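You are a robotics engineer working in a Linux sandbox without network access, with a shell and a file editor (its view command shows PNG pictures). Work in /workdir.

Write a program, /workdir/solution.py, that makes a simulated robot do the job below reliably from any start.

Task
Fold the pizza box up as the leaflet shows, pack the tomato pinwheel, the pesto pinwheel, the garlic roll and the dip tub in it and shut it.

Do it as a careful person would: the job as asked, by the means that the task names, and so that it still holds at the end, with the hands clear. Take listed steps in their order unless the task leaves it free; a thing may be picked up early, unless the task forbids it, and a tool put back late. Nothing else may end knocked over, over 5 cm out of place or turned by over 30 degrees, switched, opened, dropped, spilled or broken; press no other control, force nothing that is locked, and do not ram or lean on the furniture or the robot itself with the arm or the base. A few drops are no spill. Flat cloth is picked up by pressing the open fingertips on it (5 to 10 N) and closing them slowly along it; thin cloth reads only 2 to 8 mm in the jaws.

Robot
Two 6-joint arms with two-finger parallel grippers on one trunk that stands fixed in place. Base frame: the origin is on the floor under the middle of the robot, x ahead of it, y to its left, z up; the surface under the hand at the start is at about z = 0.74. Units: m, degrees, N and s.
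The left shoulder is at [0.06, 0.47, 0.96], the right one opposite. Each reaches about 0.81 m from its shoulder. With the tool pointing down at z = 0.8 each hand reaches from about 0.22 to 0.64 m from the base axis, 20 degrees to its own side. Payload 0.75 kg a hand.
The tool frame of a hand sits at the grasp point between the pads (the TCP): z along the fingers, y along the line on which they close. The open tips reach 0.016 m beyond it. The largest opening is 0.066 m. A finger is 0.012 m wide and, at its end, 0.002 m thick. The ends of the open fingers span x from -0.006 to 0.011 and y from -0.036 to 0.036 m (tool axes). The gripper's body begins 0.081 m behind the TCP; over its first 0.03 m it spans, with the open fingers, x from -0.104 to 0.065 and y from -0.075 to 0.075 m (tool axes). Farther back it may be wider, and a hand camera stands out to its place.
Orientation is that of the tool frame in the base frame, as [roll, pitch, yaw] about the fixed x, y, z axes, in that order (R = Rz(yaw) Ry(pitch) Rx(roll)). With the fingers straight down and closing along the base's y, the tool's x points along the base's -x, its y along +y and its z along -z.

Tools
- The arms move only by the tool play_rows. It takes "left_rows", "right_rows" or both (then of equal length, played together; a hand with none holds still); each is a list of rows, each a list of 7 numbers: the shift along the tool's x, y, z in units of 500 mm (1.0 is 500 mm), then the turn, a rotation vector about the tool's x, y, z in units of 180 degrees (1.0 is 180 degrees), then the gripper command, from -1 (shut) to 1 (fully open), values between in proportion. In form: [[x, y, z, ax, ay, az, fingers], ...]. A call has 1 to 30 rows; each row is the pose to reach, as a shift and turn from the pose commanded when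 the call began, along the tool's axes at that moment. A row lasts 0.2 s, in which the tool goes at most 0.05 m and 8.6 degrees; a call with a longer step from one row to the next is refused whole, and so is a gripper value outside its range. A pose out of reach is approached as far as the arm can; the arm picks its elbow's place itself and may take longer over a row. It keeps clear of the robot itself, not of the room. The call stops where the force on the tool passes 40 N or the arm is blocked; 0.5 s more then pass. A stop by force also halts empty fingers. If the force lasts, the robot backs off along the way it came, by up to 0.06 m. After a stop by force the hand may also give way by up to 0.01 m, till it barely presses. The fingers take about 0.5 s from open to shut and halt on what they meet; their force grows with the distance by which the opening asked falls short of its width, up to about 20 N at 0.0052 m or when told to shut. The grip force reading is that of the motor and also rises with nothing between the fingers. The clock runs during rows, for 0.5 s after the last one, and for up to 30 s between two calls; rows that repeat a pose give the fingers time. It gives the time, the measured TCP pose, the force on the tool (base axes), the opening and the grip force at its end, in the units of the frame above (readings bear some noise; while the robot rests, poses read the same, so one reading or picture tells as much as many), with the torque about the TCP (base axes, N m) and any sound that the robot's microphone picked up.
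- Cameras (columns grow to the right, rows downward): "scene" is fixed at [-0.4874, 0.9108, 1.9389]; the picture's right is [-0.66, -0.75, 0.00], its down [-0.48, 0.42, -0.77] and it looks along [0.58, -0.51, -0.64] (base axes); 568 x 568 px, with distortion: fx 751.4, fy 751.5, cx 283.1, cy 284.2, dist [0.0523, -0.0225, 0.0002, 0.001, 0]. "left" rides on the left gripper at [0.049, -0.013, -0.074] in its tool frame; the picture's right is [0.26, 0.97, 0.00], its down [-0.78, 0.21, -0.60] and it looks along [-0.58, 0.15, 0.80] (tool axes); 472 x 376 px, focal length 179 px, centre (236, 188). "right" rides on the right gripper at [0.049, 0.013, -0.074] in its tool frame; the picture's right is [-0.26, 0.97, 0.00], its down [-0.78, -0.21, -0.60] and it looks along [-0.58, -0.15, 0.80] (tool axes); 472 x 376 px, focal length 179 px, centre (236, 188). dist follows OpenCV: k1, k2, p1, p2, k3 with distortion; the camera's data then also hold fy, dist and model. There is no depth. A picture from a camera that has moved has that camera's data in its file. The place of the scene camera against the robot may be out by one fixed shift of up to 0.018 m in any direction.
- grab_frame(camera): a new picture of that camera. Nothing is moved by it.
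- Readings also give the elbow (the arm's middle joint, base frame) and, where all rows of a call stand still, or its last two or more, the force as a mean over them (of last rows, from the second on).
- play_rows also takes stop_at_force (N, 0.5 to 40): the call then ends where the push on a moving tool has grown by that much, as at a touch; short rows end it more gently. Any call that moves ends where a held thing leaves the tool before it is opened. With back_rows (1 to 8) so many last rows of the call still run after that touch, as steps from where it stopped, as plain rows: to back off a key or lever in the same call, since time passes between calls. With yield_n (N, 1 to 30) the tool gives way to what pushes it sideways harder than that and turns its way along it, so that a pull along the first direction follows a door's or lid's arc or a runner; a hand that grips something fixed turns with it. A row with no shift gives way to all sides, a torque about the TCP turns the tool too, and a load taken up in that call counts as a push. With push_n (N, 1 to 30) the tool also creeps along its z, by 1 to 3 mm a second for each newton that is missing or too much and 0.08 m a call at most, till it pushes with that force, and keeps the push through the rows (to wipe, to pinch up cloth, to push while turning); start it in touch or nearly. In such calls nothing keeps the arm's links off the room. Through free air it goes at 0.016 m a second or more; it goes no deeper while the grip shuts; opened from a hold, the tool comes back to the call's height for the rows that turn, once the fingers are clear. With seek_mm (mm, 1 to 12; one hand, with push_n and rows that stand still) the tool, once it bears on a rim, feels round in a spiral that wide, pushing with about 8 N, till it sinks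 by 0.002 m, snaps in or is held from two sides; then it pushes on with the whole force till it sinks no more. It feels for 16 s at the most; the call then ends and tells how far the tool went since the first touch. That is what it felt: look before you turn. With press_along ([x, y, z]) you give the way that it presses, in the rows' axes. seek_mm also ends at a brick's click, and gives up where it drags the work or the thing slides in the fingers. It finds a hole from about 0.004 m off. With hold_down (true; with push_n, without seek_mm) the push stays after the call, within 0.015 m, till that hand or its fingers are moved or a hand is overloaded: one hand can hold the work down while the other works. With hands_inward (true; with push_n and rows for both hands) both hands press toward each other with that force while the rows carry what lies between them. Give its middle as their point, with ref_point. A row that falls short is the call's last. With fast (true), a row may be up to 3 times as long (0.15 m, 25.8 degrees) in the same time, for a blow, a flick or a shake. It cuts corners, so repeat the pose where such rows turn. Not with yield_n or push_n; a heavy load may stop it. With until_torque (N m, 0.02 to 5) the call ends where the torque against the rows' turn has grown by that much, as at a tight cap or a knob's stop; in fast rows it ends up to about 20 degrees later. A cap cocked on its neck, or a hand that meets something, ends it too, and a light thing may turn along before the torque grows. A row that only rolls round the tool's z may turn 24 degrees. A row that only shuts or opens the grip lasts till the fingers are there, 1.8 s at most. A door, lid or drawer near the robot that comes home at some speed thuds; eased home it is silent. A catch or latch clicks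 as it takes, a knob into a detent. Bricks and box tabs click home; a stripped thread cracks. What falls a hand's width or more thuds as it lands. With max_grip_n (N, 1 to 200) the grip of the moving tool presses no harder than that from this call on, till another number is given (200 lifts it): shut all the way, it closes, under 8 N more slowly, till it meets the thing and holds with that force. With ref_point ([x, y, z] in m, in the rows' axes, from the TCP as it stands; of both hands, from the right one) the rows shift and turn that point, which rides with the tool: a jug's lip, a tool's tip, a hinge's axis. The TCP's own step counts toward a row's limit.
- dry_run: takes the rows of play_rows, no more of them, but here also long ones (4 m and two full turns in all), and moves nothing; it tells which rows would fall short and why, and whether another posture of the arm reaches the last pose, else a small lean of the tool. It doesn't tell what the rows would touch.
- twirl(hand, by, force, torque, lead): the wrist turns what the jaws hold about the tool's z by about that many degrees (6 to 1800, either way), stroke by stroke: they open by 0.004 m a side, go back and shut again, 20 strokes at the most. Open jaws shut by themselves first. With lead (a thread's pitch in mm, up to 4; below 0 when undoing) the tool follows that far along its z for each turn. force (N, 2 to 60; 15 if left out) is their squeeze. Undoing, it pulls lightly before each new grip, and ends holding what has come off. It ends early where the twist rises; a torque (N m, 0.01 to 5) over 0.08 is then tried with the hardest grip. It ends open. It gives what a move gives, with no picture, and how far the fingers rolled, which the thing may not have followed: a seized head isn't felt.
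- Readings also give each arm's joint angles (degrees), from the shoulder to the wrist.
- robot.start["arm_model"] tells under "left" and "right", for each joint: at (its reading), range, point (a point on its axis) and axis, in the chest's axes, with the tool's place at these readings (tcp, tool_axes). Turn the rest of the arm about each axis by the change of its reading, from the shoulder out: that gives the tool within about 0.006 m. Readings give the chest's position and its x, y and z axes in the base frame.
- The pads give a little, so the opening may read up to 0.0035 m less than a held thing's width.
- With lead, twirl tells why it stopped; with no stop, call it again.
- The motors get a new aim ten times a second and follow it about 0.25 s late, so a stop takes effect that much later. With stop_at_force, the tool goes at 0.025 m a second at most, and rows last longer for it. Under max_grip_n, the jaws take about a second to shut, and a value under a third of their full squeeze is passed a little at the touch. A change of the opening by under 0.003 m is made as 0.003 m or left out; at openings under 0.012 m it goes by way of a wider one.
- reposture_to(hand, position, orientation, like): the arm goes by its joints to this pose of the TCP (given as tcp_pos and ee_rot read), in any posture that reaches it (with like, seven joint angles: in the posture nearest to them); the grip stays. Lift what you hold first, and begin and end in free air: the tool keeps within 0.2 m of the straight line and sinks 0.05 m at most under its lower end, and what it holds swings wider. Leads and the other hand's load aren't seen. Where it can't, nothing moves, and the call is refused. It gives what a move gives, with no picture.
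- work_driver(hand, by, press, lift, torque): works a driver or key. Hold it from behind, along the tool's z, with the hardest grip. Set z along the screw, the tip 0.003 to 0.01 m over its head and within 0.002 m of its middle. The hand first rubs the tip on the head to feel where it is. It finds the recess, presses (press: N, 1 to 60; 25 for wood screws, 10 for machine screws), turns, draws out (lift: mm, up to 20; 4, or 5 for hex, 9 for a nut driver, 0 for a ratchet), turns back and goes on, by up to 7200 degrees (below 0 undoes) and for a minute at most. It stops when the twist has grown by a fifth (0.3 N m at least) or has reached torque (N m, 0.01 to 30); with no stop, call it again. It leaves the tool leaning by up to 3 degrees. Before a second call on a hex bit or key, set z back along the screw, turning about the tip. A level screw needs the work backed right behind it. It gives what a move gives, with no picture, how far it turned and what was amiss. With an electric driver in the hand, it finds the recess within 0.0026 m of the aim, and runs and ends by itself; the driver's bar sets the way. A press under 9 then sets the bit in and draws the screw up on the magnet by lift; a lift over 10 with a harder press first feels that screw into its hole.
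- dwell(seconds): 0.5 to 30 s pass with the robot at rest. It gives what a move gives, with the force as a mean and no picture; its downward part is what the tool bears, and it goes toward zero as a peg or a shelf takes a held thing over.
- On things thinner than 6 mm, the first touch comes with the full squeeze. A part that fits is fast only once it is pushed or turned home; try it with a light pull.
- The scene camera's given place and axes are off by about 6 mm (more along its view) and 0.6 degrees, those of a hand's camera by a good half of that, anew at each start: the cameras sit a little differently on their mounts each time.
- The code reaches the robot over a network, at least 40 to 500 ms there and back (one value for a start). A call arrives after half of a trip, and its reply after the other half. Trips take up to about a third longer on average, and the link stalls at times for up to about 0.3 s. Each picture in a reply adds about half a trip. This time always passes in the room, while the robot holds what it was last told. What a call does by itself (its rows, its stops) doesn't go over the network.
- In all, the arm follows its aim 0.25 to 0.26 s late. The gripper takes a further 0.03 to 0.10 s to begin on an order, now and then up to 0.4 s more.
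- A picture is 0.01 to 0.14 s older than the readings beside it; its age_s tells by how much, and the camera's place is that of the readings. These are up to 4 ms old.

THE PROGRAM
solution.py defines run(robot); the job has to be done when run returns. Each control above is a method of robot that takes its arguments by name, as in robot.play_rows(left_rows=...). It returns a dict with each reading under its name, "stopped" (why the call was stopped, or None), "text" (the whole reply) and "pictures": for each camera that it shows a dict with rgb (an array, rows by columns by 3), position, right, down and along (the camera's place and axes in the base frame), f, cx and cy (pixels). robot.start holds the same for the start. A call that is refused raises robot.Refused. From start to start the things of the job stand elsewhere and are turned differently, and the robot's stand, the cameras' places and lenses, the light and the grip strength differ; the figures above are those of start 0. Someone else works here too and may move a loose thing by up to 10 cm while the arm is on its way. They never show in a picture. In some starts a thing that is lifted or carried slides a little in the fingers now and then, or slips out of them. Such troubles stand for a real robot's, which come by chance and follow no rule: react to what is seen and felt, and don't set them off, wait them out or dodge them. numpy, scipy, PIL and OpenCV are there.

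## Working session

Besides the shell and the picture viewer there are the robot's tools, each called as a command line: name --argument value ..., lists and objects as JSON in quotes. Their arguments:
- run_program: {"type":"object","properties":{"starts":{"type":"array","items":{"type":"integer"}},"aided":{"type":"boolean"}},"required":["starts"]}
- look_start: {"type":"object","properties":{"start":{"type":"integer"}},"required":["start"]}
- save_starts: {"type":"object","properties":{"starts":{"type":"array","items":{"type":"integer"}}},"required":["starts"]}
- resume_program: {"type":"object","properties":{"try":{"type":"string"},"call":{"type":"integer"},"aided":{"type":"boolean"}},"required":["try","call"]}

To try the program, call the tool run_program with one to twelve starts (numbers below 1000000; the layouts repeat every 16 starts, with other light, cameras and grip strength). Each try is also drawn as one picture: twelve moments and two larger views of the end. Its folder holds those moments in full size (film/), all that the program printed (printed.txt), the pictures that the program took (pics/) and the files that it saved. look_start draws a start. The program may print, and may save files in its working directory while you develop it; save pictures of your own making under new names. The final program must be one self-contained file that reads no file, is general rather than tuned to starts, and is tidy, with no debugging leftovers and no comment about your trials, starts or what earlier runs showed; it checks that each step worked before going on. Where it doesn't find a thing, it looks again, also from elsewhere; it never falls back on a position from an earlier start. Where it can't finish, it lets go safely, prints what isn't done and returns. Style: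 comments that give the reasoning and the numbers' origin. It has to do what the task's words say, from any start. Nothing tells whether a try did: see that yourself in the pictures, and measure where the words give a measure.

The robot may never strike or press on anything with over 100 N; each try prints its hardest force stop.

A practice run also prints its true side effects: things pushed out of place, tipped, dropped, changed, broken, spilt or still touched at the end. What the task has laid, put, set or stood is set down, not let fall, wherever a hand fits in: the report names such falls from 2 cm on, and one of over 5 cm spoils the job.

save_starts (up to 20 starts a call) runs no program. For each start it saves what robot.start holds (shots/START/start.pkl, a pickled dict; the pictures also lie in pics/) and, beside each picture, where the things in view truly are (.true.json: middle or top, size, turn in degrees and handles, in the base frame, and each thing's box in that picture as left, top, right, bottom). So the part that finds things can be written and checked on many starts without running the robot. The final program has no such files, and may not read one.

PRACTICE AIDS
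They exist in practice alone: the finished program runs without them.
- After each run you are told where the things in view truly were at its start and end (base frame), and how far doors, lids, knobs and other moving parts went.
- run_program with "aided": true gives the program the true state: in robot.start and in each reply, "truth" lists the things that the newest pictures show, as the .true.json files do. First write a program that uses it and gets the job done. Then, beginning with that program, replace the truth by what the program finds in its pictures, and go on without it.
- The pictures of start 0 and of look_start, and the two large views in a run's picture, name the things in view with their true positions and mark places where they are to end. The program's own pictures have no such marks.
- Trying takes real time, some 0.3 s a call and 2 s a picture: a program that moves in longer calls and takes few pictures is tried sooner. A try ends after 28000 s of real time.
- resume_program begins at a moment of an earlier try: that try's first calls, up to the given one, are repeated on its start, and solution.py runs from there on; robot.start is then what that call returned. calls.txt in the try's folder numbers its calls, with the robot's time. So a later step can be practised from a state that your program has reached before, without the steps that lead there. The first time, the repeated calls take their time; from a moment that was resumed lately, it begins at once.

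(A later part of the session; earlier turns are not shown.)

```bash
cd /workdir; cat src/a_math.py src/b_box.py src/c_est.py
```

```text
import re
from contextlib import suppress
from copy import deepcopy
from functools import partial
from itertools import product

import cv2
import numpy as np
from numpy.lib.stride_tricks import sliding_window_view
from scipy.ndimage import binary_erosion, map_coordinates
from scipy.signal import fftconvolve
from scipy.spatial.transform import Rotation

# Lengths are millimetres and angles degrees throughout; only the calls to the robot use metres.
HANDS = ("left", "right")
X, Y, UP = np.eye(3)
NONE = np.zeros(3)
# The table's top and near edge in the base frame, and the top of the 12 mm serving board.
TABLE, TABLE_EDGE, BOARD = 740.0, 270.0, 752.0


def turn(vec):
    return cv2.Rodrigues(np.radians(np.asarray(vec, float)))[0]


def turn_vec(R):
    return Rotation.from_matrix(R).as_rotvec(degrees=True)


def Rx(a):
    return turn([a, 0, 0])


def Ry(a):
    return turn([0, a, 0])


def Rz(a):
    return turn([0, 0, a])


def vec(*a):
    return np.array(a, float)


def norm(v):
    return float(np.linalg.norm(v))


def unit(v):
    return np.asarray(v, float) / norm(v)


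def cos(a):
    return np.cos(np.radians(a))


def sin(a):
    return np.sin(np.radians(a))


def atan2(y, x):
    return np.degrees(np.arctan2(y, x))


def wrap(a):
    return (a + 180) % 360 - 180


class Trouble(Exception):
    """A step did not come out as it should."""


# ---------------------------------------------------------------- the arm

# Link lengths from robot.start["arm_model"], with all joints turned back to zero.
UPPER = vec(59.55, 0, 300)
FORE = 300.0
WRIST_TO_TCP = 199.7
DOWN = np.diag([-1.0, 1.0, -1.0])
SHOULDER = {"left": vec(60, 470, 960), "right": vec(60, -470, 960)}


def forward(hand, q):
    """TCP, tool axes and the six joints' axes and points."""
    s = SHOULDER[hand]
    R0 = Rz(q[0])
    elbow = s + R0 @ Ry(q[1]) @ UPPER
    R2 = R0 @ Ry(q[1] + q[2])
    wrist = elbow + R2[:, 2] * FORE
    R3 = R2 @ Rz(q[3])
    R = R3 @ Ry(q[4]) @ Rz(q[5])
    axes = np.array([UP, R0[:, 1], R0[:, 1], R2[:, 2], R3[:, 1], R[:, 2]])
    return wrist + R[:, 2] * WRIST_TO_TCP, R, axes, np.array([s, s, elbow, wrist, wrist, wrist])


def inverse(hand, p, R):
    """The joints for a tool pose (elbow up, wrist bent down), or None out of reach."""
    w = p - R[:, 2] * WRIST_TO_TCP - SHOULDER[hand]
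    a, skew = norm(UPPER), atan2(UPPER[0], UPPER[2])
    c = (w @ w - a * a - FORE * FORE) / (2 * a * FORE)
    if c > 0.9995:
        return None
    bend = np.degrees(np.arccos(c))
    q0 = atan2(w[1], w[0])
    q1 = atan2(np.hypot(w[0], w[1]), w[2]) - atan2(FORE * sin(bend), a + FORE * c) - skew
    M = (Rz(q0) @ Ry(q1 + bend + skew)).T @ R
    q4 = np.degrees(np.arccos(np.clip(M[2, 2], -1, 1)))
    return vec(q0, q1, bend + skew, atan2(M[1, 2], M[0, 2]), q4, atan2(M[2, 1], -M[2, 0]))


def weight_torque(hand, q):
    """Rough torque of the arm's own weight on each joint (N m): three lumps, upper arm to hand."""
    _, R, axes, at = forward(hand, q)
    torque = np.zeros(6)
    for last, kg, c in ((1, 0.8, 0.3 * at[1] + 0.7 * at[2]), (2, 0.75, 0.4 * at[2] + 0.6 * at[3]),
                        (5, 0.9, at[3] + 90 * R[:, 2] - 12 * R[:, 0])):
        arm = (c - at[:last + 1]) / 1000
        torque[:last + 1] += 9.81 * kg * (axes[:last + 1, 1] * arm[:, 0] - axes[:last + 1, 0] * arm[:, 1])
    return torque


def tool(azimuth, lean, roll=0.0):
    """Fingers leaning from straight down toward an azimuth; at roll 0 the camera is underneath."""
    return Rz(azimuth) @ Ry(-lean) @ DOWN @ Rz(roll)


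def aimed(azimuth, lean, closing):
    """As tool(), rolled so that the tool's y lies as nearly as it can along `closing`."""
    z = tool(azimuth, lean)[:, 2]
    y = unit(closing - z * (z @ closing))
    return np.array([np.cross(y, z), y, z]).T


def balls(hand, q, gap):
    """The arm from the elbow on as spheres (x, y, z, radius); the first ten are the fingers."""
    p, R, _, at = forward(hand, q)
    lens = 13 if hand == "right" else -13
    local = [(x, s * (gap / 2 + y), z, r) for x, y, z, r in
             ((2.5, 2, 12, 5), (2, 5, 0, 9), (1, 9, -15, 13), (0, 12, -32, 18), (0, 15, -55, 24)) for s in (1, -1)]
    local += [(0, y, -91, 25) for y in (-56, -28, 0, 28, 56)]
    local += [(50, lens, -82, 13), (-50, 0, -125, 16), (-88, 0, -116, 30), (-6, 0, -128, 32), (0, 0, -165, 28)]
    local = np.array(local, float)
    fore = [np.r_[at[3] + (at[2] - at[3]) * k / FORE, r] for k, r in ((0, 32), (50, 42), (95, 42), (150, 30), (210, 30), (255, 32), (300, 42))]
    return np.r_[np.c_[local[:, :3] @ R.T + p, local[:, 3]], fore]


def apart(a, b):
    return float((np.linalg.norm(a[:, None, :3] - b[:, :3], axis=2) - a[:, None, 3] - b[:, 3]).min())


# ---------------------------------------------------------------- the box

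# Box frame: origin on the table under the middle of the base, +y toward the front wall, -y toward
# the lid, +x toward the side that is far from the robot. Outlines are those of the flat blank.
CARD = 3.0


def mirror(outline):
    return [(-x, y) for x, y in outline[::-1]]


def both(half):
    return half + mirror(half)


def blank():
    """name: (parent, a point of its crease, the crease's axis for folding inward, outline)."""
    panels = {
        "base": (None, (0, 0), (0, 0), both([(81.5, -86.5), (81.5, 86.5)])),
        "front": ("base", (0, 86.5), (1, 0), both([(81.6, 86.5), (81.6, 136.5)])),
        "top": ("front", (0, 136.5), (1, 0), both([(78, 136.5), (78, 143.6)])),
        "inner": ("top", (0, 143.6), (1, 0),
                  both([(78, 143.6), (75.5, 192), (62, 192), (60, 195), (29, 195), (27, 192)])),
        "back": ("base", (0, -86.5), (-1, 0), both([(81.4, -136.6), (81.4, -86.5)])),
        "lid": ("back", (0, -136.6), (-1, 0), both([(77.2, -299), (77.3, -136.6)])),
        "flap": ("lid", (0, -299), (-1, 0), both([(60, -340.3), (71, -299)])),
    }
    for s, side in ((1, "far"), (-1, "near")):
        f = (lambda outline: outline) if s > 0 else mirror
        panels[side] = ("base", (81.5 * s, 0), (0, -s),
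                        f([(81.5, -83.3), (131.5, -83.3), (131.5, 83.3), (81.5, 83.3)]))
        panels[side + " front ear"] = (side, (0, 83.3), (1, 0), f(
            [(84.9, 83.3), (129.7, 83.3), (129.7, 123.8), (119, 142.4), (84.9, 142.4)]))
        panels[side + " back ear"] = (side, (0, -83.3), (-1, 0), f(
            [(84.9, -139.4), (119.2, -139.4), (129.7, -120), (129.7, -83.3), (84.9, -83.3)]))
        panels[side + " wing"] = ("lid", (77.3 * s, 0), (0, -s), f(
            [(77.3, -291), (117.9, -275.5), (118, -188), (109.8, -169.3), (101.4, -156.6),
             (93.5, -148.6), (86, -143.3), (77.3, -141.8)]))
    return {k: (v[0], vec(*v[1], CARD / 2), vec(*v[2], 0), np.array(v[3], float)) for k, v in panels.items()}


PANELS = blank()
NAMES = list(PANELS)
PANEL_BLOCK = {k: (np.r_[v[3].min(0), 0], np.r_[v[3].max(0), CARD]) for k, v in PANELS.items()}
# The outlines in short steps, so that they can be drawn even where a corner lies behind a camera.
RIMS = {k: np.array([(*p, CARD / 2) for a, b in zip(v[3], np.roll(v[3], -1, 0))
                     for p in np.linspace(a, b, 8, endpoint=False)]) for k, v in PANELS.items()}
SLOT = [(26.8, 77), (26.8, 81.5), (63.2, 81.5), (63.2, 77)]


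def inside(outline, p):
    a, b = outline[:, None], np.roll(outline, -1, 0)[:, None]
    across = (a[..., 1] > p[:, 1]) != (b[..., 1] > p[:, 1])
    x = a[..., 0] + (b[..., 0] - a[..., 0]) * (p[:, 1] - a[..., 1]) / (b[..., 1] - a[..., 1] + 1e-9)
    return (across & (p[:, 0] < x)).sum(0) % 2 == 1


def face_samples():
    """Points spread evenly over each panel, from a 10 mm lattice that is askew to its edges."""
    P = np.array([(x, y, CARD / 2) for x, y in product(range(-380, 380, 10), repeat=2)]) @ Rz(31.7).T
    return {name: P[inside(panel[3], P)] for name, panel in PANELS.items()}


def edge_samples():
    """Points every 4 mm along the panels' rims: panel, place, outward normal, the panel beyond a crease."""
    rims = [(n, PANELS[n][3]) for n in NAMES] + [("base", np.array(s)) for s in (SLOT, mirror(SLOT))]
    panel, place, normal, beyond = [], [], [], []
    for name, outline in rims:
        for a, b in zip(outline, np.roll(outline, -1, 0)):
            length = norm(b - a)
            if length < 4:
                continue
            count, t = max(1, int(length / 4)), (b - a) / length
            p = a + np.outer(1.5 + (np.arange(count) + 0.5) / count * (length - 3), t)
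            n = vec(t[1], -t[0])
            other = np.full(count, -1)
            for k, m in enumerate(NAMES):
                if m != name:
                    other[inside(PANELS[m][3], p + n)] = k
            panel += [NAMES.index(name)] * count
            place += list(p)
            normal += [n] * count
            beyond += list(other)
    return np.array(panel), np.array(place), np.array(normal), np.array(beyond)


FACES = face_samples()
EDGE_PANEL, EDGE_PLACE, EDGE_NORMAL, EDGE_BEYOND = edge_samples()


def ancestry():
    moves = np.zeros((len(NAMES), len(NAMES)), bool)
    for i, name in enumerate(NAMES):
        while name != "base":
            moves[i, NAMES.index(name)] = True
            name = PANELS[name][0]
    return moves


MOVED_BY = ancestry()


def fold(angles, R=np.eye(3), t=np.zeros(3)):
    """For each panel the map (R, t) from the flat blank to its folded place."""
    out = {"base": (R, t)}
    for name, (parent, pivot, axis, _) in PANELS.items():
        if parent:
            Rp, tp = out[parent]
            Q = turn(axis * angles.get(name, 0.0))
            out[name] = (Rp @ Q, tp + Rp @ (pivot - Q @ pivot))
    return out


# ---------------------------------------------------------------- seeing


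class Camera:
    """A picture with the place it was taken from."""

    def __init__(self, name, pic, q=None):
        self.name, self.q, self.rgb = name, q, np.asarray(pic["rgb"])
        self.given = (np.array(pic["position"]) * 1000, np.array([pic["right"], pic["down"], pic["along"]]).T)
        self.p, self.R = self.given
        self.f = vec(pic["f"], pic.get("fy", pic["f"]))
        self.centre = vec(pic["cx"], pic["cy"]) - 0.5
        self.dist = np.array(pic["dist"]) if "dist" in pic else None
        im = cv2.GaussianBlur(self.rgb.astype(np.float32), (0, 0), 0.7)
        self.light, self.brown = im.mean(2), im[..., 0] - im[..., 2]
        # Log ratios of the colours don't change in a shadow. The grey table gives the colour cast.
        red, green, blue = np.log(im + 4).transpose(2, 0, 1)
        grey = (abs(red - blue) < 0.2) & (self.light > 60)
        self.warm, self.red = (c - (np.median(c[grey]) if grey.any() else 0) for c in (red - blue, red - green))
        # 1 for card (warm 0.53, red 0.2), -1 for grey, 0 for wood (red 0.37) and for the black robot.
        self.card = np.where(self.warm > 0.27, (self.red < 0.3) & (self.light > 25), -1.0 * (self.light > 62))
        self.card = self.card.astype(np.float32)

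    def hide(self, spheres):
        """Leave out what lies behind an arm, whose shiny parts would pass for table."""
        depth = (spheres[:, :3] - self.p) @ self.R[:, 2]
        behind = np.zeros(self.card.shape, np.uint8)
        for u, r, d in zip(self.project(spheres[:, :3]), spheres[:, 3], depth):
            if d > 1.5 * r:
                cv2.circle(behind, np.clip(u, -9999, 9999).astype(int).tolist(), int(1.25 * r * self.f[0] / d), 1, -1)
        self.card[(behind > 0) & (self.card < 0)] = 0

    def project(self, P):
        Q = (P - self.p) @ self.R
        x = Q[..., :2] / np.maximum(Q[..., 2:], 1.0)
        if self.dist is not None:
            k1, k2, p1, p2, k3 = self.dist
            r2, a, b = np.minimum((x * x).sum(-1, keepdims=True), 1), x[..., :1], x[..., 1:]
            x = x * (1 + r2 * (k1 + r2 * (k2 + r2 * k3))) + np.concatenate(
                [2 * p1 * a * b + p2 * (r2 + 2 * a * a), p1 * (r2 + 2 * b * b) + 2 * p2 * a * b], -1)
        return x * self.f + self.centre

    def sample(self, image, u, outside=np.nan):
        return map_coordinates(image, [u[..., 1], u[..., 0]], order=1, cval=outside)


# Layout of the estimate: for each arm 6 joint offsets, 2 flexes under weight and the camera's seat
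# (shift, turn); the scene camera's seat; the box's x, y, table height and yaw; one angle a crease.
ARM_AT = {"left": 0, "right": 14}
SCENE_AT, BOX_AT, CREASE_AT = 28, 34, 38
STATE = CREASE_AT + len(NAMES)


CREASE_MIN = 50
# Three straight edges of each open fingertip, in tool axes: a point, the next one, and one inside the finger.
FINGER_EDGES = np.array([[(a + d * k) * side, (a + d * (k + 0.02)) * side, vec(2.5, 36, 4) * side]
                         for a, d in ((vec(-2.5, 33, 16), vec(9.8, 0, 0)), (vec(7.3, 35.1, 16), vec(4.2, 8.4, -20)),
                                      (vec(-2.5, 33, 16), vec(-6, 1.6, -20)))
                         for k in (0.15, 0.3, 0.5, 0.7, 0.85) for side in (vec(1, 1, 1), vec(1, -1, 1))])


class Estimate:
    """All that is only known from pictures, as one Gaussian, updated picture by picture."""

    def __init__(self):
        self.forget()

    def forget(self):
        arm = [0.7, 0.5, 0.5, 2.0, 0.7, 4.0, 0.05, 0.1, 2.2, 2.2, 2.2, 0.4, 0.4, 0.4]
        spread = vec(*arm, *arm, 12, 12, 12, 0.7, 0.7, 0.7, 20, 20, 0.5, 4, *[0.02] * len(NAMES))
        self.x, self.C = np.zeros(STATE), np.diag(spread ** 2)
        self.x[BOX_AT:BOX_AT + 3] = 470, 0, TABLE

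    def joint_error(self, hand, q, x=None):
        x = (self.x if x is None else x)[ARM_AT[hand]:]
        return x[:6] + vec(0, x[6], x[7], 0, 0, 0) * weight_torque(hand, q)

    def box(self, x=None):
        x = self.x if x is None else x
        return Rz(x[BOX_AT + 3]), x[BOX_AT:BOX_AT + 3].copy()

    def angles(self, x=None):
        return dict(zip(NAMES, (self.x if x is None else x)[CREASE_AT:STATE]))

    def panels(self, x=None):
        return fold(self.angles(x), *self.box(x))

    def reset(self, i, value, spread):
        self.x[i] = value
        self.C[i, :] = self.C[:, i] = 0
        self.C[i, i] = spread ** 2

    def expect(self, name, angle, spread):
        self.reset(CREASE_AT + NAMES.index(name), angle, spread)

    def shaken(self, shift, yaw):
        for i, s in ((0, shift), (1, shift), (3, yaw)):
            self.C[BOX_AT + i, BOX_AT + i] += s * s

    def moved(self, x, y, yaw, spread):
        self.x[BOX_AT:BOX_AT + 2], self.x[BOX_AT + 3] = (x, y), yaw
        self.shaken(spread, spread / 2 + 1)

    def seat(self, cam, x):
        """Put the camera where x says (x[STATE:] is this picture's own small error).

        Returns the screws (index, turn axis, point, shift) by which the entries of x move it."""
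        p, R = cam.given
        eye, none = np.eye(3), np.zeros(3)
        if cam.name == "scene":
            i, pivot, frame, screws = SCENE_AT, p, eye, []
        else:
            a = ARM_AT[cam.name]
            p0, R0 = forward(cam.name, cam.q)[:2]
            pivot, frame, axes, at = forward(cam.name, cam.q + self.joint_error(cam.name, cam.q, x))
            p, R, i = pivot + frame @ R0.T @ (p - p0), frame @ R0.T @ R, a + 8
            load = weight_torque(cam.name, cam.q)
            screws = [(a + j, axes[j], at[j], none) for j in range(6)]
            screws += [(a + 5 + j, axes[j] * load[j], at[j], none) for j in (1, 2)]
        for first, axes in ((i, frame), (STATE, eye)):
            p, R = p + axes @ x[first:first + 3], turn(axes @ x[first + 3:first + 6]) @ R
            screws += [(first + j, none, p, axes[:, j]) for j in range(3)]
            screws += [(first + 3 + j, axes[:, j], p, none) for j in range(3)]
        cam.p, cam.R = p, R
        return screws

    def place(self, cam):
        self.seat(cam, np.r_[self.x, np.zeros(6)])
        return cam

    def rims(self, cam, x):
        """The rim samples on the faces that look toward the camera: places and outward normals."""
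        panels = self.panels(x)
        P, N = np.zeros((len(EDGE_PANEL), 3)), np.zeros((len(EDGE_PANEL), 3))
        facing = np.zeros(len(EDGE_PANEL))
        for k, name in enumerate(NAMES):
            R, t = panels[name]
            m = EDGE_PANEL == k
            mid = EDGE_PLACE[m] @ R[:, :2].T + R[:, 2] * CARD / 2 + t
            facing[m] = (cam.p - mid) @ R[:, 2] / np.linalg.norm(cam.p - mid, axis=1)
            P[m] = mid + np.outer(np.sign(facing[m]), R[:, 2] * CARD / 2)
            N[m] = EDGE_NORMAL[m] @ R[:, :2].T
        return panels, P, N, facing

    @staticmethod
    def crossings(cam, panels, P):
        """For the sight line to each point: is card in front of it, is card behind it?"""
        ray = P - cam.p
        depth = np.linalg.norm(ray, axis=1)
        before, behind = np.zeros(len(P), bool), np.zeros(len(P), bool)
        for name, (R, t) in panels.items():
            o, d = (cam.p - t) @ R, ray @ R
            s = (CARD / 2 - o[2]) / np.where(abs(d[:, 2]) < 1e-6, 1e-6, d[:, 2])
            hit = (s > 0) & inside(PANELS[name][3], o[:2] + s[:, None] * d[:, :2])
            before |= hit & (s * depth < depth - 2)
            behind |= hit & (s * depth >= depth - 2)
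        return before, behind

    def fit_fingers(self, cam):
        """The open fingertips in a hand's own picture tell how its camera is shifted on its mount."""
        p, R = forward(cam.name, cam.q)[:2]
        cam.p, cam.R = cam.given
        shift, light = np.zeros(3), np.log(cam.light + 10)
        for step, count in ((1, 11), (0.25, 4)):
            shifts = shift + step * np.array(list(product(range(-count, count + 1), repeat=3)))
            u, ahead, within = np.moveaxis(cam.project((FINGER_EDGES - shifts[:, None, None]) @ R.T + p), 2, 0)
            n = (ahead - u)[..., ::-1] * [1, -1]
            n *= np.sign(((u - within) * n).sum(-1, keepdims=True)) / np.linalg.norm(n, axis=-1, keepdims=True)
            contrast = (cam.sample(light, u + n, 0) - cam.sample(light, u - n, 0)).mean(1)
            shift = shifts[contrast.argmax()]
        if contrast.max() > 0.3:
            for k in range(3):
                self.reset(ARM_AT[cam.name] + 8 + k, shift[k], 0.6)

    def search(self, cams, span, turns, gain=0.06):
        """Try the box at every 4 mm within `span` and at these yaws; move it if it covers card far better there.

        Returns whether it moved, and the share of its area that is now seen on card, summed over the cameras."""
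        panels, cell, storey = fold(self.angles()), 4.0, 12.0
        P = np.concatenate([FACES[name] @ R.T + t for name, (R, t) in panels.items()])
        level = np.round((P[:, 2] - 2) / storey).clip(0).astype(int)
        m, n = int(span / cell), int(np.hypot(*P[:, :2].T).max() / cell) + 2
        ticks, (_, c) = np.arange(-m - n, m + n + 1) * cell, self.box()
        maps = np.zeros((level.max() + 1, len(ticks), len(ticks)), np.float32)
        for k, cam in product(set(level), cams):
            grid = np.stack(np.meshgrid(ticks, ticks, 2 + k * storey, indexing="ij"), -1)[:, :, 0] + c
            maps[k] += cam.sample(cam.card, cam.project(grid), 0) * ((grid - cam.p) @ cam.R[:, 2] > 25)
        windows = sliding_window_view(maps, (2 * m + 1, 2 * m + 1), (1, 2))
        yaws = self.x[BOX_AT + 3] + np.r_[0, turns]
        scores = np.array([windows[(level, *(np.round((P @ Rz(yaw).T)[:, :2] / cell).astype(int) + n).T)].mean(0)
                           for yaw in yaws])
        k, i, j = np.unravel_index(scores.argmax(), scores.shape)
        moved = scores.max() > scores[0, m - 1:m + 2, m - 1:m + 2].max() + gain
        if moved:
            for index, value, spread in ((0, c[0] + (i - m) * cell, 8), (1, c[1] + (j - m) * cell, 8), (3, wrap(yaws[k]), 3)):
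                self.reset(BOX_AT + index, value, spread)
        return moved, scores.max()

    def apparent(self, cam):
        """Where this camera alone would put the box."""
        trial = deepcopy(self)
        trial.search([cam], 120, (), gain=0)
        return trial.box()[1]

    def aim_scene(self, cam, apparent):
        """Turn the scene camera so that what it saw at `apparent` lies where the hands found the box."""
        by = np.degrees(np.cross(unit(apparent - cam.p), unit(self.box()[1] - cam.p)))
        for k in range(3):
            self.reset(SCENE_AT + 3 + k, by[k], 0.4)

    def choose(self, cams, options):
        """Of some sets of crease angles, the one whose outline covers most card and least table.

        The first is the expected one, and stands unless another is better by 500 square mm."""
        scores = np.zeros(len(options))
        scores[0] = 500
        for k, option in enumerate(options):
            panels = fold({**self.angles(), **option}, *self.box())
            outlines = [RIMS[name] @ R.T + t for name, (R, t) in panels.items()]
            for cam in cams:
                covered = np.zeros(cam.card.shape, np.uint8)
                for P in outlines:
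                    cv2.fillPoly(covered, [np.clip(cam.project(P) * 4, -40000, 40000).astype(np.int32)], 1, shift=2)
                at = next(iter(option))
                R, t = self.panels()[at]
                pixel = norm(R @ RIMS[at].mean(0) + t - cam.p) / cam.f[0]
                scores[k] += cam.card[covered > 0].sum() * pixel ** 2
        self.scores = scores
        return options[scores.argmax()]

    def update(self, cam, rounds=7):
        """Pull the estimate onto the card's edges in a picture. Returns (matched, expected) samples."""
        own = [0.2] * 3 + [0.01] * 3 if cam.name == "scene" else [0.7] * 3 + [0.15] * 3
        prior = np.r_[self.x, np.zeros(6)]
        C = np.zeros((STATE + 6, STATE + 6))
        C[:STATE, :STATE], C[STATE:, STATE:] = self.C, np.diag(vec(*own) ** 2)
        info, x, wide = np.linalg.inv(C), prior.copy(), C
        level = np.percentile(cam.brown, 92)
        # A crease shows as an edge once it is well folded. It belongs to the later of its two panels.
        cut = (EDGE_BEYOND < 0) | (self.x[CREASE_AT + np.maximum(EDGE_PANEL, EDGE_BEYOND)] > CREASE_MIN)
        robot = cv2.dilate((cv2.blur(cam.light, (7, 7)) < 48).astype(np.float32), np.ones((5, 5)))
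        for k in range(rounds):
            screws = self.seat(cam, x)
            panels, P, N, facing = self.rims(cam, x)
            u = cam.project(P)
            ok = cut & ((P - cam.p) @ cam.R[:, 2] > 25) & (abs(facing) > 0.12)
            ok &= cam.sample(robot, u, 1) == 0
            i = np.flatnonzero(ok)
            before, behind = self.crossings(cam, panels, P[i] + N[i] * 1.5)
            i = i[~before & ~behind]
            P, N, u = P[i], N[i], u[i]
            if len(i) < 8:
                return 0, len(i)
            D = np.stack([cam.project(P + e * 0.1) - u for e in np.eye(3)], -1) * 10
            tangent = np.cross(np.array([panels[n][0][:, 2] for n in NAMES])[EDGE_PANEL[i]], N)
            n = np.einsum("nij,nj->ni", D, tangent)[:, ::-1] * [1, -1]
            n /= np.linalg.norm(n, axis=1)[:, None] + 1e-9
            n *= np.sign(np.einsum("ni,nij,nj->n", n, D, N))[:, None]
            g = np.einsum("ni,nij->nj", n, D)
            J = np.zeros((len(i), STATE + 6))
            swing = lambda axis, at: (g * np.cross(np.radians(axis), P - at)).sum(1)
            for j, axis, at, shift in screws:
                J[:, j] = -swing(axis, at) - g @ shift
            J[:, BOX_AT:BOX_AT + 3] = g
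            J[:, BOX_AT + 3] = swing(UP, x[BOX_AT:BOX_AT + 3])
            for j, name in enumerate(NAMES):
                R, t = panels[name]
                J[:, CREASE_AT + j] = swing(R @ PANELS[name][2], R @ PANELS[name][1] + t) * MOVED_BY[EDGE_PANEL[i], j]
            # Search as far as the doubt that is left; it is narrowed from round to round.
            reach = np.clip(2.5 * np.sqrt(((J @ wide) * J).sum(1)), 2.5, 30)
            s = np.arange(-np.ceil(reach.max()) - 1.5, np.ceil(reach.max()) + 1.6, 0.5)
            line = u[:, None] + s[:, None] * n[:, None]
            profile = cam.sample(cam.brown, line)
            fall, s = np.nan_to_num(profile[:, :-4] - profile[:, 4:]), s[2:-2]
            fall[cam.sample(robot, line[:, 2:-2], 1) > 0] = 0
            best = np.argmax(fall * np.exp(-0.4 * (s / reach[:, None]) ** 2) * (abs(s) <= reach[:, None]), 1)
            best, row = np.clip(best, 1, len(s) - 2), np.arange(len(i))
            a, b, c = fall[row, best - 1], fall[row, best], fall[row, best + 1]
            miss = s[best] + 0.5 * np.clip((a - c) / (2 * np.minimum(a - 2 * b + c, -1e-6)), -1, 1)
            found = (b > 0.2 * level) & (a > 0) & (c > 0)
            step, scale = np.zeros(STATE + 6), np.maximum(0.6, reach / 5)
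            for _ in range(5):
                # Neighbouring samples share their errors, so four of them count as one.
                w = found / (1 + ((miss - J @ step) / scale) ** 2) ** 1.5 / scale ** 2 / 4
                H = info + J.T @ (J * w[:, None])
                step = np.linalg.solve(H, J.T @ (w * miss) + info @ (prior - x))
            x = x + step
            post = np.linalg.inv(H)
            wide = post + C * 0.3 ** (k + 1)
        good = found & (abs(miss - J @ step) < 1.2)
        self.seat(cam, x)
        self.x, self.C = x[:STATE], (post + post.T)[:STATE, :STATE] / 2
        cam.fit = (u, miss[:, None] * n + u, found, good, i)
        return int(good.sum()), len(i)
```

```bash
cd /workdir; cat src/c_food.py src/d_move.py
```

```text
# ---------------------------------------------------------------- the food

# name: (height of the rings that show it, width in the jaws, its place in the box). The places are
# 64 mm apart, which leaves room for the fingers between the foods and for the wings beside them.
FOOD = {"tomato pinwheel": (23, 52, (32, -34)), "pesto pinwheel": (23, 52, (-32, -34)),
        "garlic roll": (15, 42, (32, 30)), "dip tub": (29, 46, (-32, 30))}
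FOOD_RADIUS = 27.0


def spot_food(cam, name, around, span, taken=()):
    """The likeliest place of a food within `span` of a point on the surface that it stands on, or None.

    The picture is laid onto the level of the food's rings, a point a mm. A filter for circular symmetry
    answers to spiral, lid and outline alike, and not to the board's grain; colour tells which food it is."""
    ticks = np.arange(-span - 32, span + 33.0)
    grid = np.stack(np.meshgrid(ticks, ticks, FOOD[name][0], indexing="ij"), -1)[:, :, 0] + around
    u = cam.project(grid)
    light, red, warm = (cam.sample(c, u, 0) for c in (cam.light, cam.red, cam.warm))
    seen = ((warm > 0.3) | (light > 62)) & ((grid - cam.p) @ cam.R[:, 2] > 25)
    x, y = np.mgrid[-32:33, -32:33]

    def mean(image, inner, outer, kernel=1):
        ring = (np.hypot(x, y) >= inner) & (np.hypot(x, y) <= outer)
        return fftconvolve(image, ring * kernel / ring.sum(), "valid").real

    def rings(image, faint, inner, outer):
        gx, gy = np.gradient(image)
        direction = (gx + 1j * gy) ** 2 / (gx * gx + gy * gy + faint ** 2)
        return mean(direction * binary_erosion(seen, iterations=2), inner, outer, np.exp(-2j * np.arctan2(y, x)))

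    def between(value, low, high):
        return np.clip(np.minimum(value - low, high - value) / 0.06 + 0.5, 0, 1)

    share, shade = mean(seen * 1.0, 0, 18), np.log(light + 10)
    redness, warmth = (mean(c * seen, 0, 18) / np.maximum(share, 0.3) for c in (red, warm))
    spiral = rings(shade, 0.02, 5, 20)
    outline = (rings(shade, 0.02, 24, 27.5) + rings(red, 0.015, 24, 27.5)) / 2
    # Mean redness: roll 0.26, pesto 0.3, tomato 0.45, the tub's label 0.9 (less in a glare) in a white rim.
    if name == "dip tub":
        score = (outline + rings(red, 0.015, 17, 22)) / 2 * between(mean(warm, 22, 24), -1, 0.45) * (redness > 0.1)
    elif name == "garlic roll":
        score = (1.4 * outline - abs(spiral - 0.05)) * between(redness, 0.15, 0.38) * between(warmth, 0.58, 1.1)
    else:
        low, high = (0.37, 0.64) if name == "tomato pinwheel" else (0.15, 0.38)
        score = spiral * between(redness, low, high) * between(mean(warm, 18, 23), 0.5, 2)
    places = grid[32:-32, 32:-32] - UP * FOOD[name][0]
    for p in taken:
        score[np.linalg.norm((places - p)[..., :2], axis=2) < FOOD_RADIUS] = 0
    best = np.unravel_index((score * (share > 0.7)).argmax(), score.shape)
    cam.food_score = score[best]
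    return places[best] if score[best] > 0.3 else None


# ---------------------------------------------------------------- moving

# Where a joint comes to rest against its command (degrees), after rising and after falling:
# a fixed part plus a part per N m of the arm's weight. Measured on slow steps in free air.
TRAIL_RISING = (vec(-0.18, -0.27, -0.49, -0.15, -0.25, -0.1), vec(0, 0.061, 0.11, 0, 0.27, 0))
TRAIL_FALLING = (vec(0.17, 0.62, 0.21, 0.15, 0.19, 0.1), vec(0, 0.242, 0.167, 0, 0.27, 0))
# The middle of the line between the two fingertips, in tool axes.
TIP = vec(2.5, 0, 16)
OPEN = 66.0
# The joints' servo stiffness (N m a degree) and the range that they may be sent to.
STIFFNESS = vec(2.5, 4.6, 4.0, 1.4, 0.65, 0.2)
LOWEST, HIGHEST = vec(-170, -100, 14, -170, 4, -170), vec(170, 69, 170, 170, 120, 170)


OTHER = {"left": "right", "right": "left"}
PARK = {"left": (vec(330, 400, 980), tool(-10, 10)), "right": (vec(330, -400, 980), tool(10, 10))}


class Arm:
    def __init__(self, hand, reading, estimate):
        self.hand, self.est = hand, estimate
        self.read(reading)
        self.gap = OPEN
        self.halt()

    def lose_command(self):
        """At the start and after a stop the last command is known only from where the arm has sagged to."""
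        self.sent, self.adrift = forward(self.hand, self.q - self.trail(self.q))[:2], True

    def halt(self):
        self.goal, self.way = self.q.copy(), np.zeros(6)
        self.lose_command()
        self.relax()

    def read(self, r):
        h = self.hand
        p, R = np.array(r[h + "_tcp_pos"]) * 1000, Rotation.from_euler("xyz", r[h + "_ee_rot"], degrees=True)
        self.q = inverse(h, p, R.as_matrix())
        if self.q is None:
            self.q = np.delete(r[h + "_joint angles"], 2) * (vec(-1, 1, 1, -1, 1, -1) if h == "left" else 1)
        self.force, self.width = np.array(r[h + "_force"]), r[h + "_grip_width"] * 1000

    def trail(self, q):
        load = weight_torque(self.hand, q)
        rising, falling = (a + b * load for a, b in (TRAIL_RISING, TRAIL_FALLING))
        return (rising * (1 + self.way) + falling * (1 - self.way)) / 2

    def pose(self, q=None):
        """Where the fingertips truly are, and the tool's true axes."""
        q = self.q if q is None else q
        p, R = forward(self.hand, q + self.est.joint_error(self.hand, q))[:2]
        return p + R @ TIP, R

    def aim(self):
        return self.pose(self.goal)

    def lag(self):
        return norm(self.aim()[0] - self.pose()[0])

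    def reaches(self, p, R):
        q = inverse(self.hand, p - R @ TIP, R)
        return q is not None and (q >= LOWEST).all() and (q <= HIGHEST).all()

    def joints_for(self, p, R):
        q = inverse(self.hand, p - R @ TIP, R)
        if not self.reaches(p, R):
            raise Trouble(f"the {self.hand} arm can't reach {np.round(p)}")
        return q - self.est.joint_error(self.hand, q)

    def relax(self):
        self.push, self.trim = np.zeros(3), np.zeros(6)

    def lever(self, q):
        """Joint torques (N m) for each newton at the fingertips."""
        p, R, axes, at = forward(self.hand, q)
        return np.cross(axes, p + R @ TIP - at) / 1000

    def command(self, q):
        """The pose to send so that the joints come to rest at q, given the way each one turns."""
        self.way = np.clip(self.way + (q - self.goal) / 0.06, -1, 1)
        self.goal = q
        return forward(self.hand, q - self.trail(q) + self.trim + self.lever(q) @ self.push / STIFFNESS)[:2]


class Rig:
    """The robot with both arms steered by true fingertip poses."""

    def __init__(self, robot):
        self.robot, self.reply, self.est, self.clicks = robot, robot.start, Estimate(), 0
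        self.arm = {h: Arm(h, robot.start, self.est) for h in HANDS}
        self.blocks = {"table": ((265, -900, 0), (2000, 900, 740)), "stand": ((-900, -900, 0), (180, 900, 838)),
                       "leaflet": ((640, -240, 0), (900, 240, 1050)), "board": ((290, 185, 0), (700, 420, BOARD)),
                       "food": ((295, 200, 0), (695, 410, 783))}

    def took(self, reply):
        self.reply = reply
        self.clicks += str(reply.get("heard")).count("click")
        for arm in self.arm.values():
            arm.read(reply)

    def anchor(self, hand):
        """Rows are relative to the last command, so where that is in doubt it is set by an absolute move."""
        arm = self.arm[hand]
        p, R = arm.sent
        self.took(self.robot.reposture_to(hand=hand, position=(p / 1000).tolist(), like=self.reply[hand + "_joint angles"],
                                          orientation=Rotation.from_matrix(R).as_euler("xyz", degrees=True).tolist()))
        arm.adrift = False

    def play(self, tracks, **options):
        """tracks: for each hand a list of (joints, gap), one a row."""
        count = max(len(t) for t in tracks.values())
        poses = {h: [self.arm[h].sent + (self.arm[h].gap,)] for h in tracks}
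        for k in range(count):
            new = {}
            for h, track in tracks.items():
                q, gap, *push = track[min(k, len(track) - 1)]
                self.arm[h].push = push[0] if push else self.arm[h].push
                new[h] = self.arm[h].command(q) + (gap,)
            # The limits of a row are 50 mm and 8.6 degrees.
            parts = int(np.ceil(max(1, *(max(norm(new[h][0] - poses[h][-1][0]) / 48,
                                             norm(turn_vec(poses[h][-1][1].T @ new[h][1])) / 8.3) for h in tracks))))
            for h, (p, R, gap) in new.items():
                p0, R0, _ = poses[h][-1]
                w = turn_vec(R0.T @ R)
                poses[h] += [(p0 + (p - p0) * j / parts, R0 @ turn(w * j / parts), gap) for j in range(1, parts + 1)]
        first, total = 1, len(poses[h])
        while first < total:
            rows = {}
            for h in tracks:
                arm, part = self.arm[h], poses[h][first:first + 30]
                p0, R0 = arm.sent
                rows[h + "_rows"] = [np.r_[R0.T @ (p - p0) / 500, turn_vec(R0.T @ R) / 180,
                                           np.clip(2 * gap / OPEN - 1, -1, 1)].tolist() for p, R, gap in part]
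                arm.sent, arm.gap = part[-1][:2], part[-1][2]
            self.took(self.robot.play_rows(**rows, **options))
            stopped = self.reply["stopped"] or next((k for k in self.reply if "out of reach" in k), None)
            brush = re.search(r"row (\d+) \((\w+) hand\): the held thing left", stopped or "")
            if brush and poses[brush[2]][first + int(brush[1]) - 1][2] > 0:
                # Card between open fingers passes for a held thing; nothing is lost, so go on from there.
                for h in tracks:
                    self.arm[h].lose_command()
                first += max(1, int(brush[1]) - 1)
            elif stopped:
                for h in tracks:
                    self.arm[h].halt()
                raise Trouble(stopped)
            else:
                first += 30

    def track(self, hand, points, step):
        """Rows along straight lines through (tip, axes[, gap[, push]]) points, `step` mm a row."""
        arm = self.arm[hand]
        (p0, R0), gap0, push0, rows = arm.aim(), arm.gap, arm.push, []
        for point in points:
            p, R, gap, push = tuple(point) + (gap0, push0)[len(point) - 2:]
            w = turn_vec(R0.T @ R)
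            n = int(np.ceil(max(norm(p - p0) / step, norm(w) / min(7.0, step * 0.6), abs(gap - gap0) / (2 * step),
                                norm(push - push0) / 6, 1e-3)))
            for k in np.arange(1, n + 1) / n:
                rows.append((arm.joints_for(p0 + (p - p0) * k, R0 @ turn(w * k)), gap0 + (gap - gap0) * k,
                             push0 + (push - push0) * k))
            p0, R0, gap0, push0 = p, R, gap, push
        if step < 8:
            # Take up the joints' friction before the tips have anywhere to go.
            lead = rows[0][0] - arm.goal
            rows.insert(0, (arm.goal + np.clip(lead, -0.12, 0.12), arm.gap))
        return rows

    def move(self, step=35.0, rest=0, options=None, **paths):
        tracks = {h: self.track(h, path, step) for h, path in paths.items()}
        self.play({h: t + t[-1:] * rest for h, t in tracks.items()}, **options or {})

    def distances(self, spheres):
        """How far some spheres are from the furniture, the food and the box."""
        p, r = spheres[:, :3], spheres[:, 3]
        to_block = lambda p, lo, hi: (np.linalg.norm(p - np.clip(p, lo, hi), axis=1) - r).min()
        far = {name: to_block(p, lo, hi) for name, (lo, hi) in self.blocks.items()}
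        far["box"] = min(to_block((p - t) @ R, *PANEL_BLOCK[name]) for name, (R, t) in self.shape.items())
        return far

    def room(self, hand, q, gap):
        mine, other = balls(hand, q + self.est.joint_error(hand, q), gap), self.arm[OTHER[hand]]
        return dict(self.distances(mine), arm=apart(mine, balls(other.hand, other.goal, other.gap)))

    def route(self, hand, q1, gap):
        """Joint rows through free air: straight in the joints if that is clear, else over the top."""
        arm = self.arm[hand]
        self.shape = self.est.panels()
        widest = max(gap, arm.gap)
        free = lambda q: min(self.room(hand, q, widest).values())

        def raised(q, by):
            p, R = arm.pose(q)
            back = unit((SHOULDER[hand] - p) * [1, 1, 0])
            for share in (0, 0.3, 0.6, 1):
                if arm.reaches(p + by * (UP + share * back), R):
                    return arm.joints_for(p + by * (UP + share * back), R)
            return q

        def rows(*stops):
            out = []
            for a, b in zip(stops, stops[1:]):
                n = int(np.ceil(max(abs(b - a) / vec(3, 3, 3.5, 6, 6, 7)) + 1e-6))
                out += [a + (b - a) * k / n for k in range(1, n + 1)]
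            return out

        q0, home = arm.goal, arm.joints_for(*PARK[hand])
        enough = min(15, free(q0) - 1, free(q1) - 1)
        ways = [(), *[(raised(q0, by), raised(q1, by)) for by in (30, 70, 120)]]
        ways += [(ways[2][0], home, ways[2][1]), (ways[3][0], home, ways[3][1])]
        best = None
        for way in ways:
            track = rows(q0, *way, q1)
            least = min(map(free, track))
            if best is None or least > best[0]:
                best = least, track
            if least >= enough:
                break
        if best[0] < min(enough, 0) - 3:
            raise Trouble(f"the {hand} hand has no free way")
        return best[1]

    def travel(self, hand, p, R, gap, rest=0):
        track = self.route(hand, self.arm[hand].joints_for(p, R), gap)
        self.play({hand: [(q, gap) for q in track + track[-1:] * rest]})
        if self.arm[hand].adrift:
            self.anchor(hand)

    def settle(self, hand, within=1.5, most=12.0, tries=3):
        """Make up for the give of the joints under load, by at most `most` mm."""
        arm = self.arm[hand]
        for _ in range(tries):
            miss = arm.lag()
            if miss < within or most <= 0:
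                break
            arm.trim = arm.trim + (arm.goal - arm.q) * min(0.9, most / miss)
            most -= 0.9 * miss
            self.play({hand: [(arm.goal, arm.gap)] * 2})

    def look(self, name):
        pic = self.robot.grab_frame(camera=name)["pictures"][name]
        cam = self.est.place(Camera(name, pic, self.arm[name].q if name in HANDS else None))
        for hand, arm in self.arm.items():
            if hand != name:
                cam.hide(balls(hand, arm.q + self.est.joint_error(hand, arm.q), arm.gap))
        return cam

    def park(self, hand):
        self.arm[hand].relax()
        self.travel(hand, *PARK[hand], OPEN)

    def withdraw(self):
        """From any state: let go, draw both hands back along their fingers and up, and park them."""
        for hand, arm in self.arm.items():
            p, R = arm.pose()
            arm.goal, arm.trim = arm.q, np.zeros(6)
            gap = min(OPEN, max(arm.gap, arm.width + 20))
            way = [p - 30 * R[:, 2] + up * UP for up in (0, 35, 70) if p[2] + up < TABLE + 160]
            with suppress(Trouble):
                self.move(step=10, options={"max_grip_n": 200},
                          **{hand: [(p, R, gap, NONE)] + [(to, R) for to in way if arm.reaches(to, R)]})
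        for hand in sorted(HANDS, key=lambda h: -self.arm[h].pose()[0][2]):
            self.park(hand)
```

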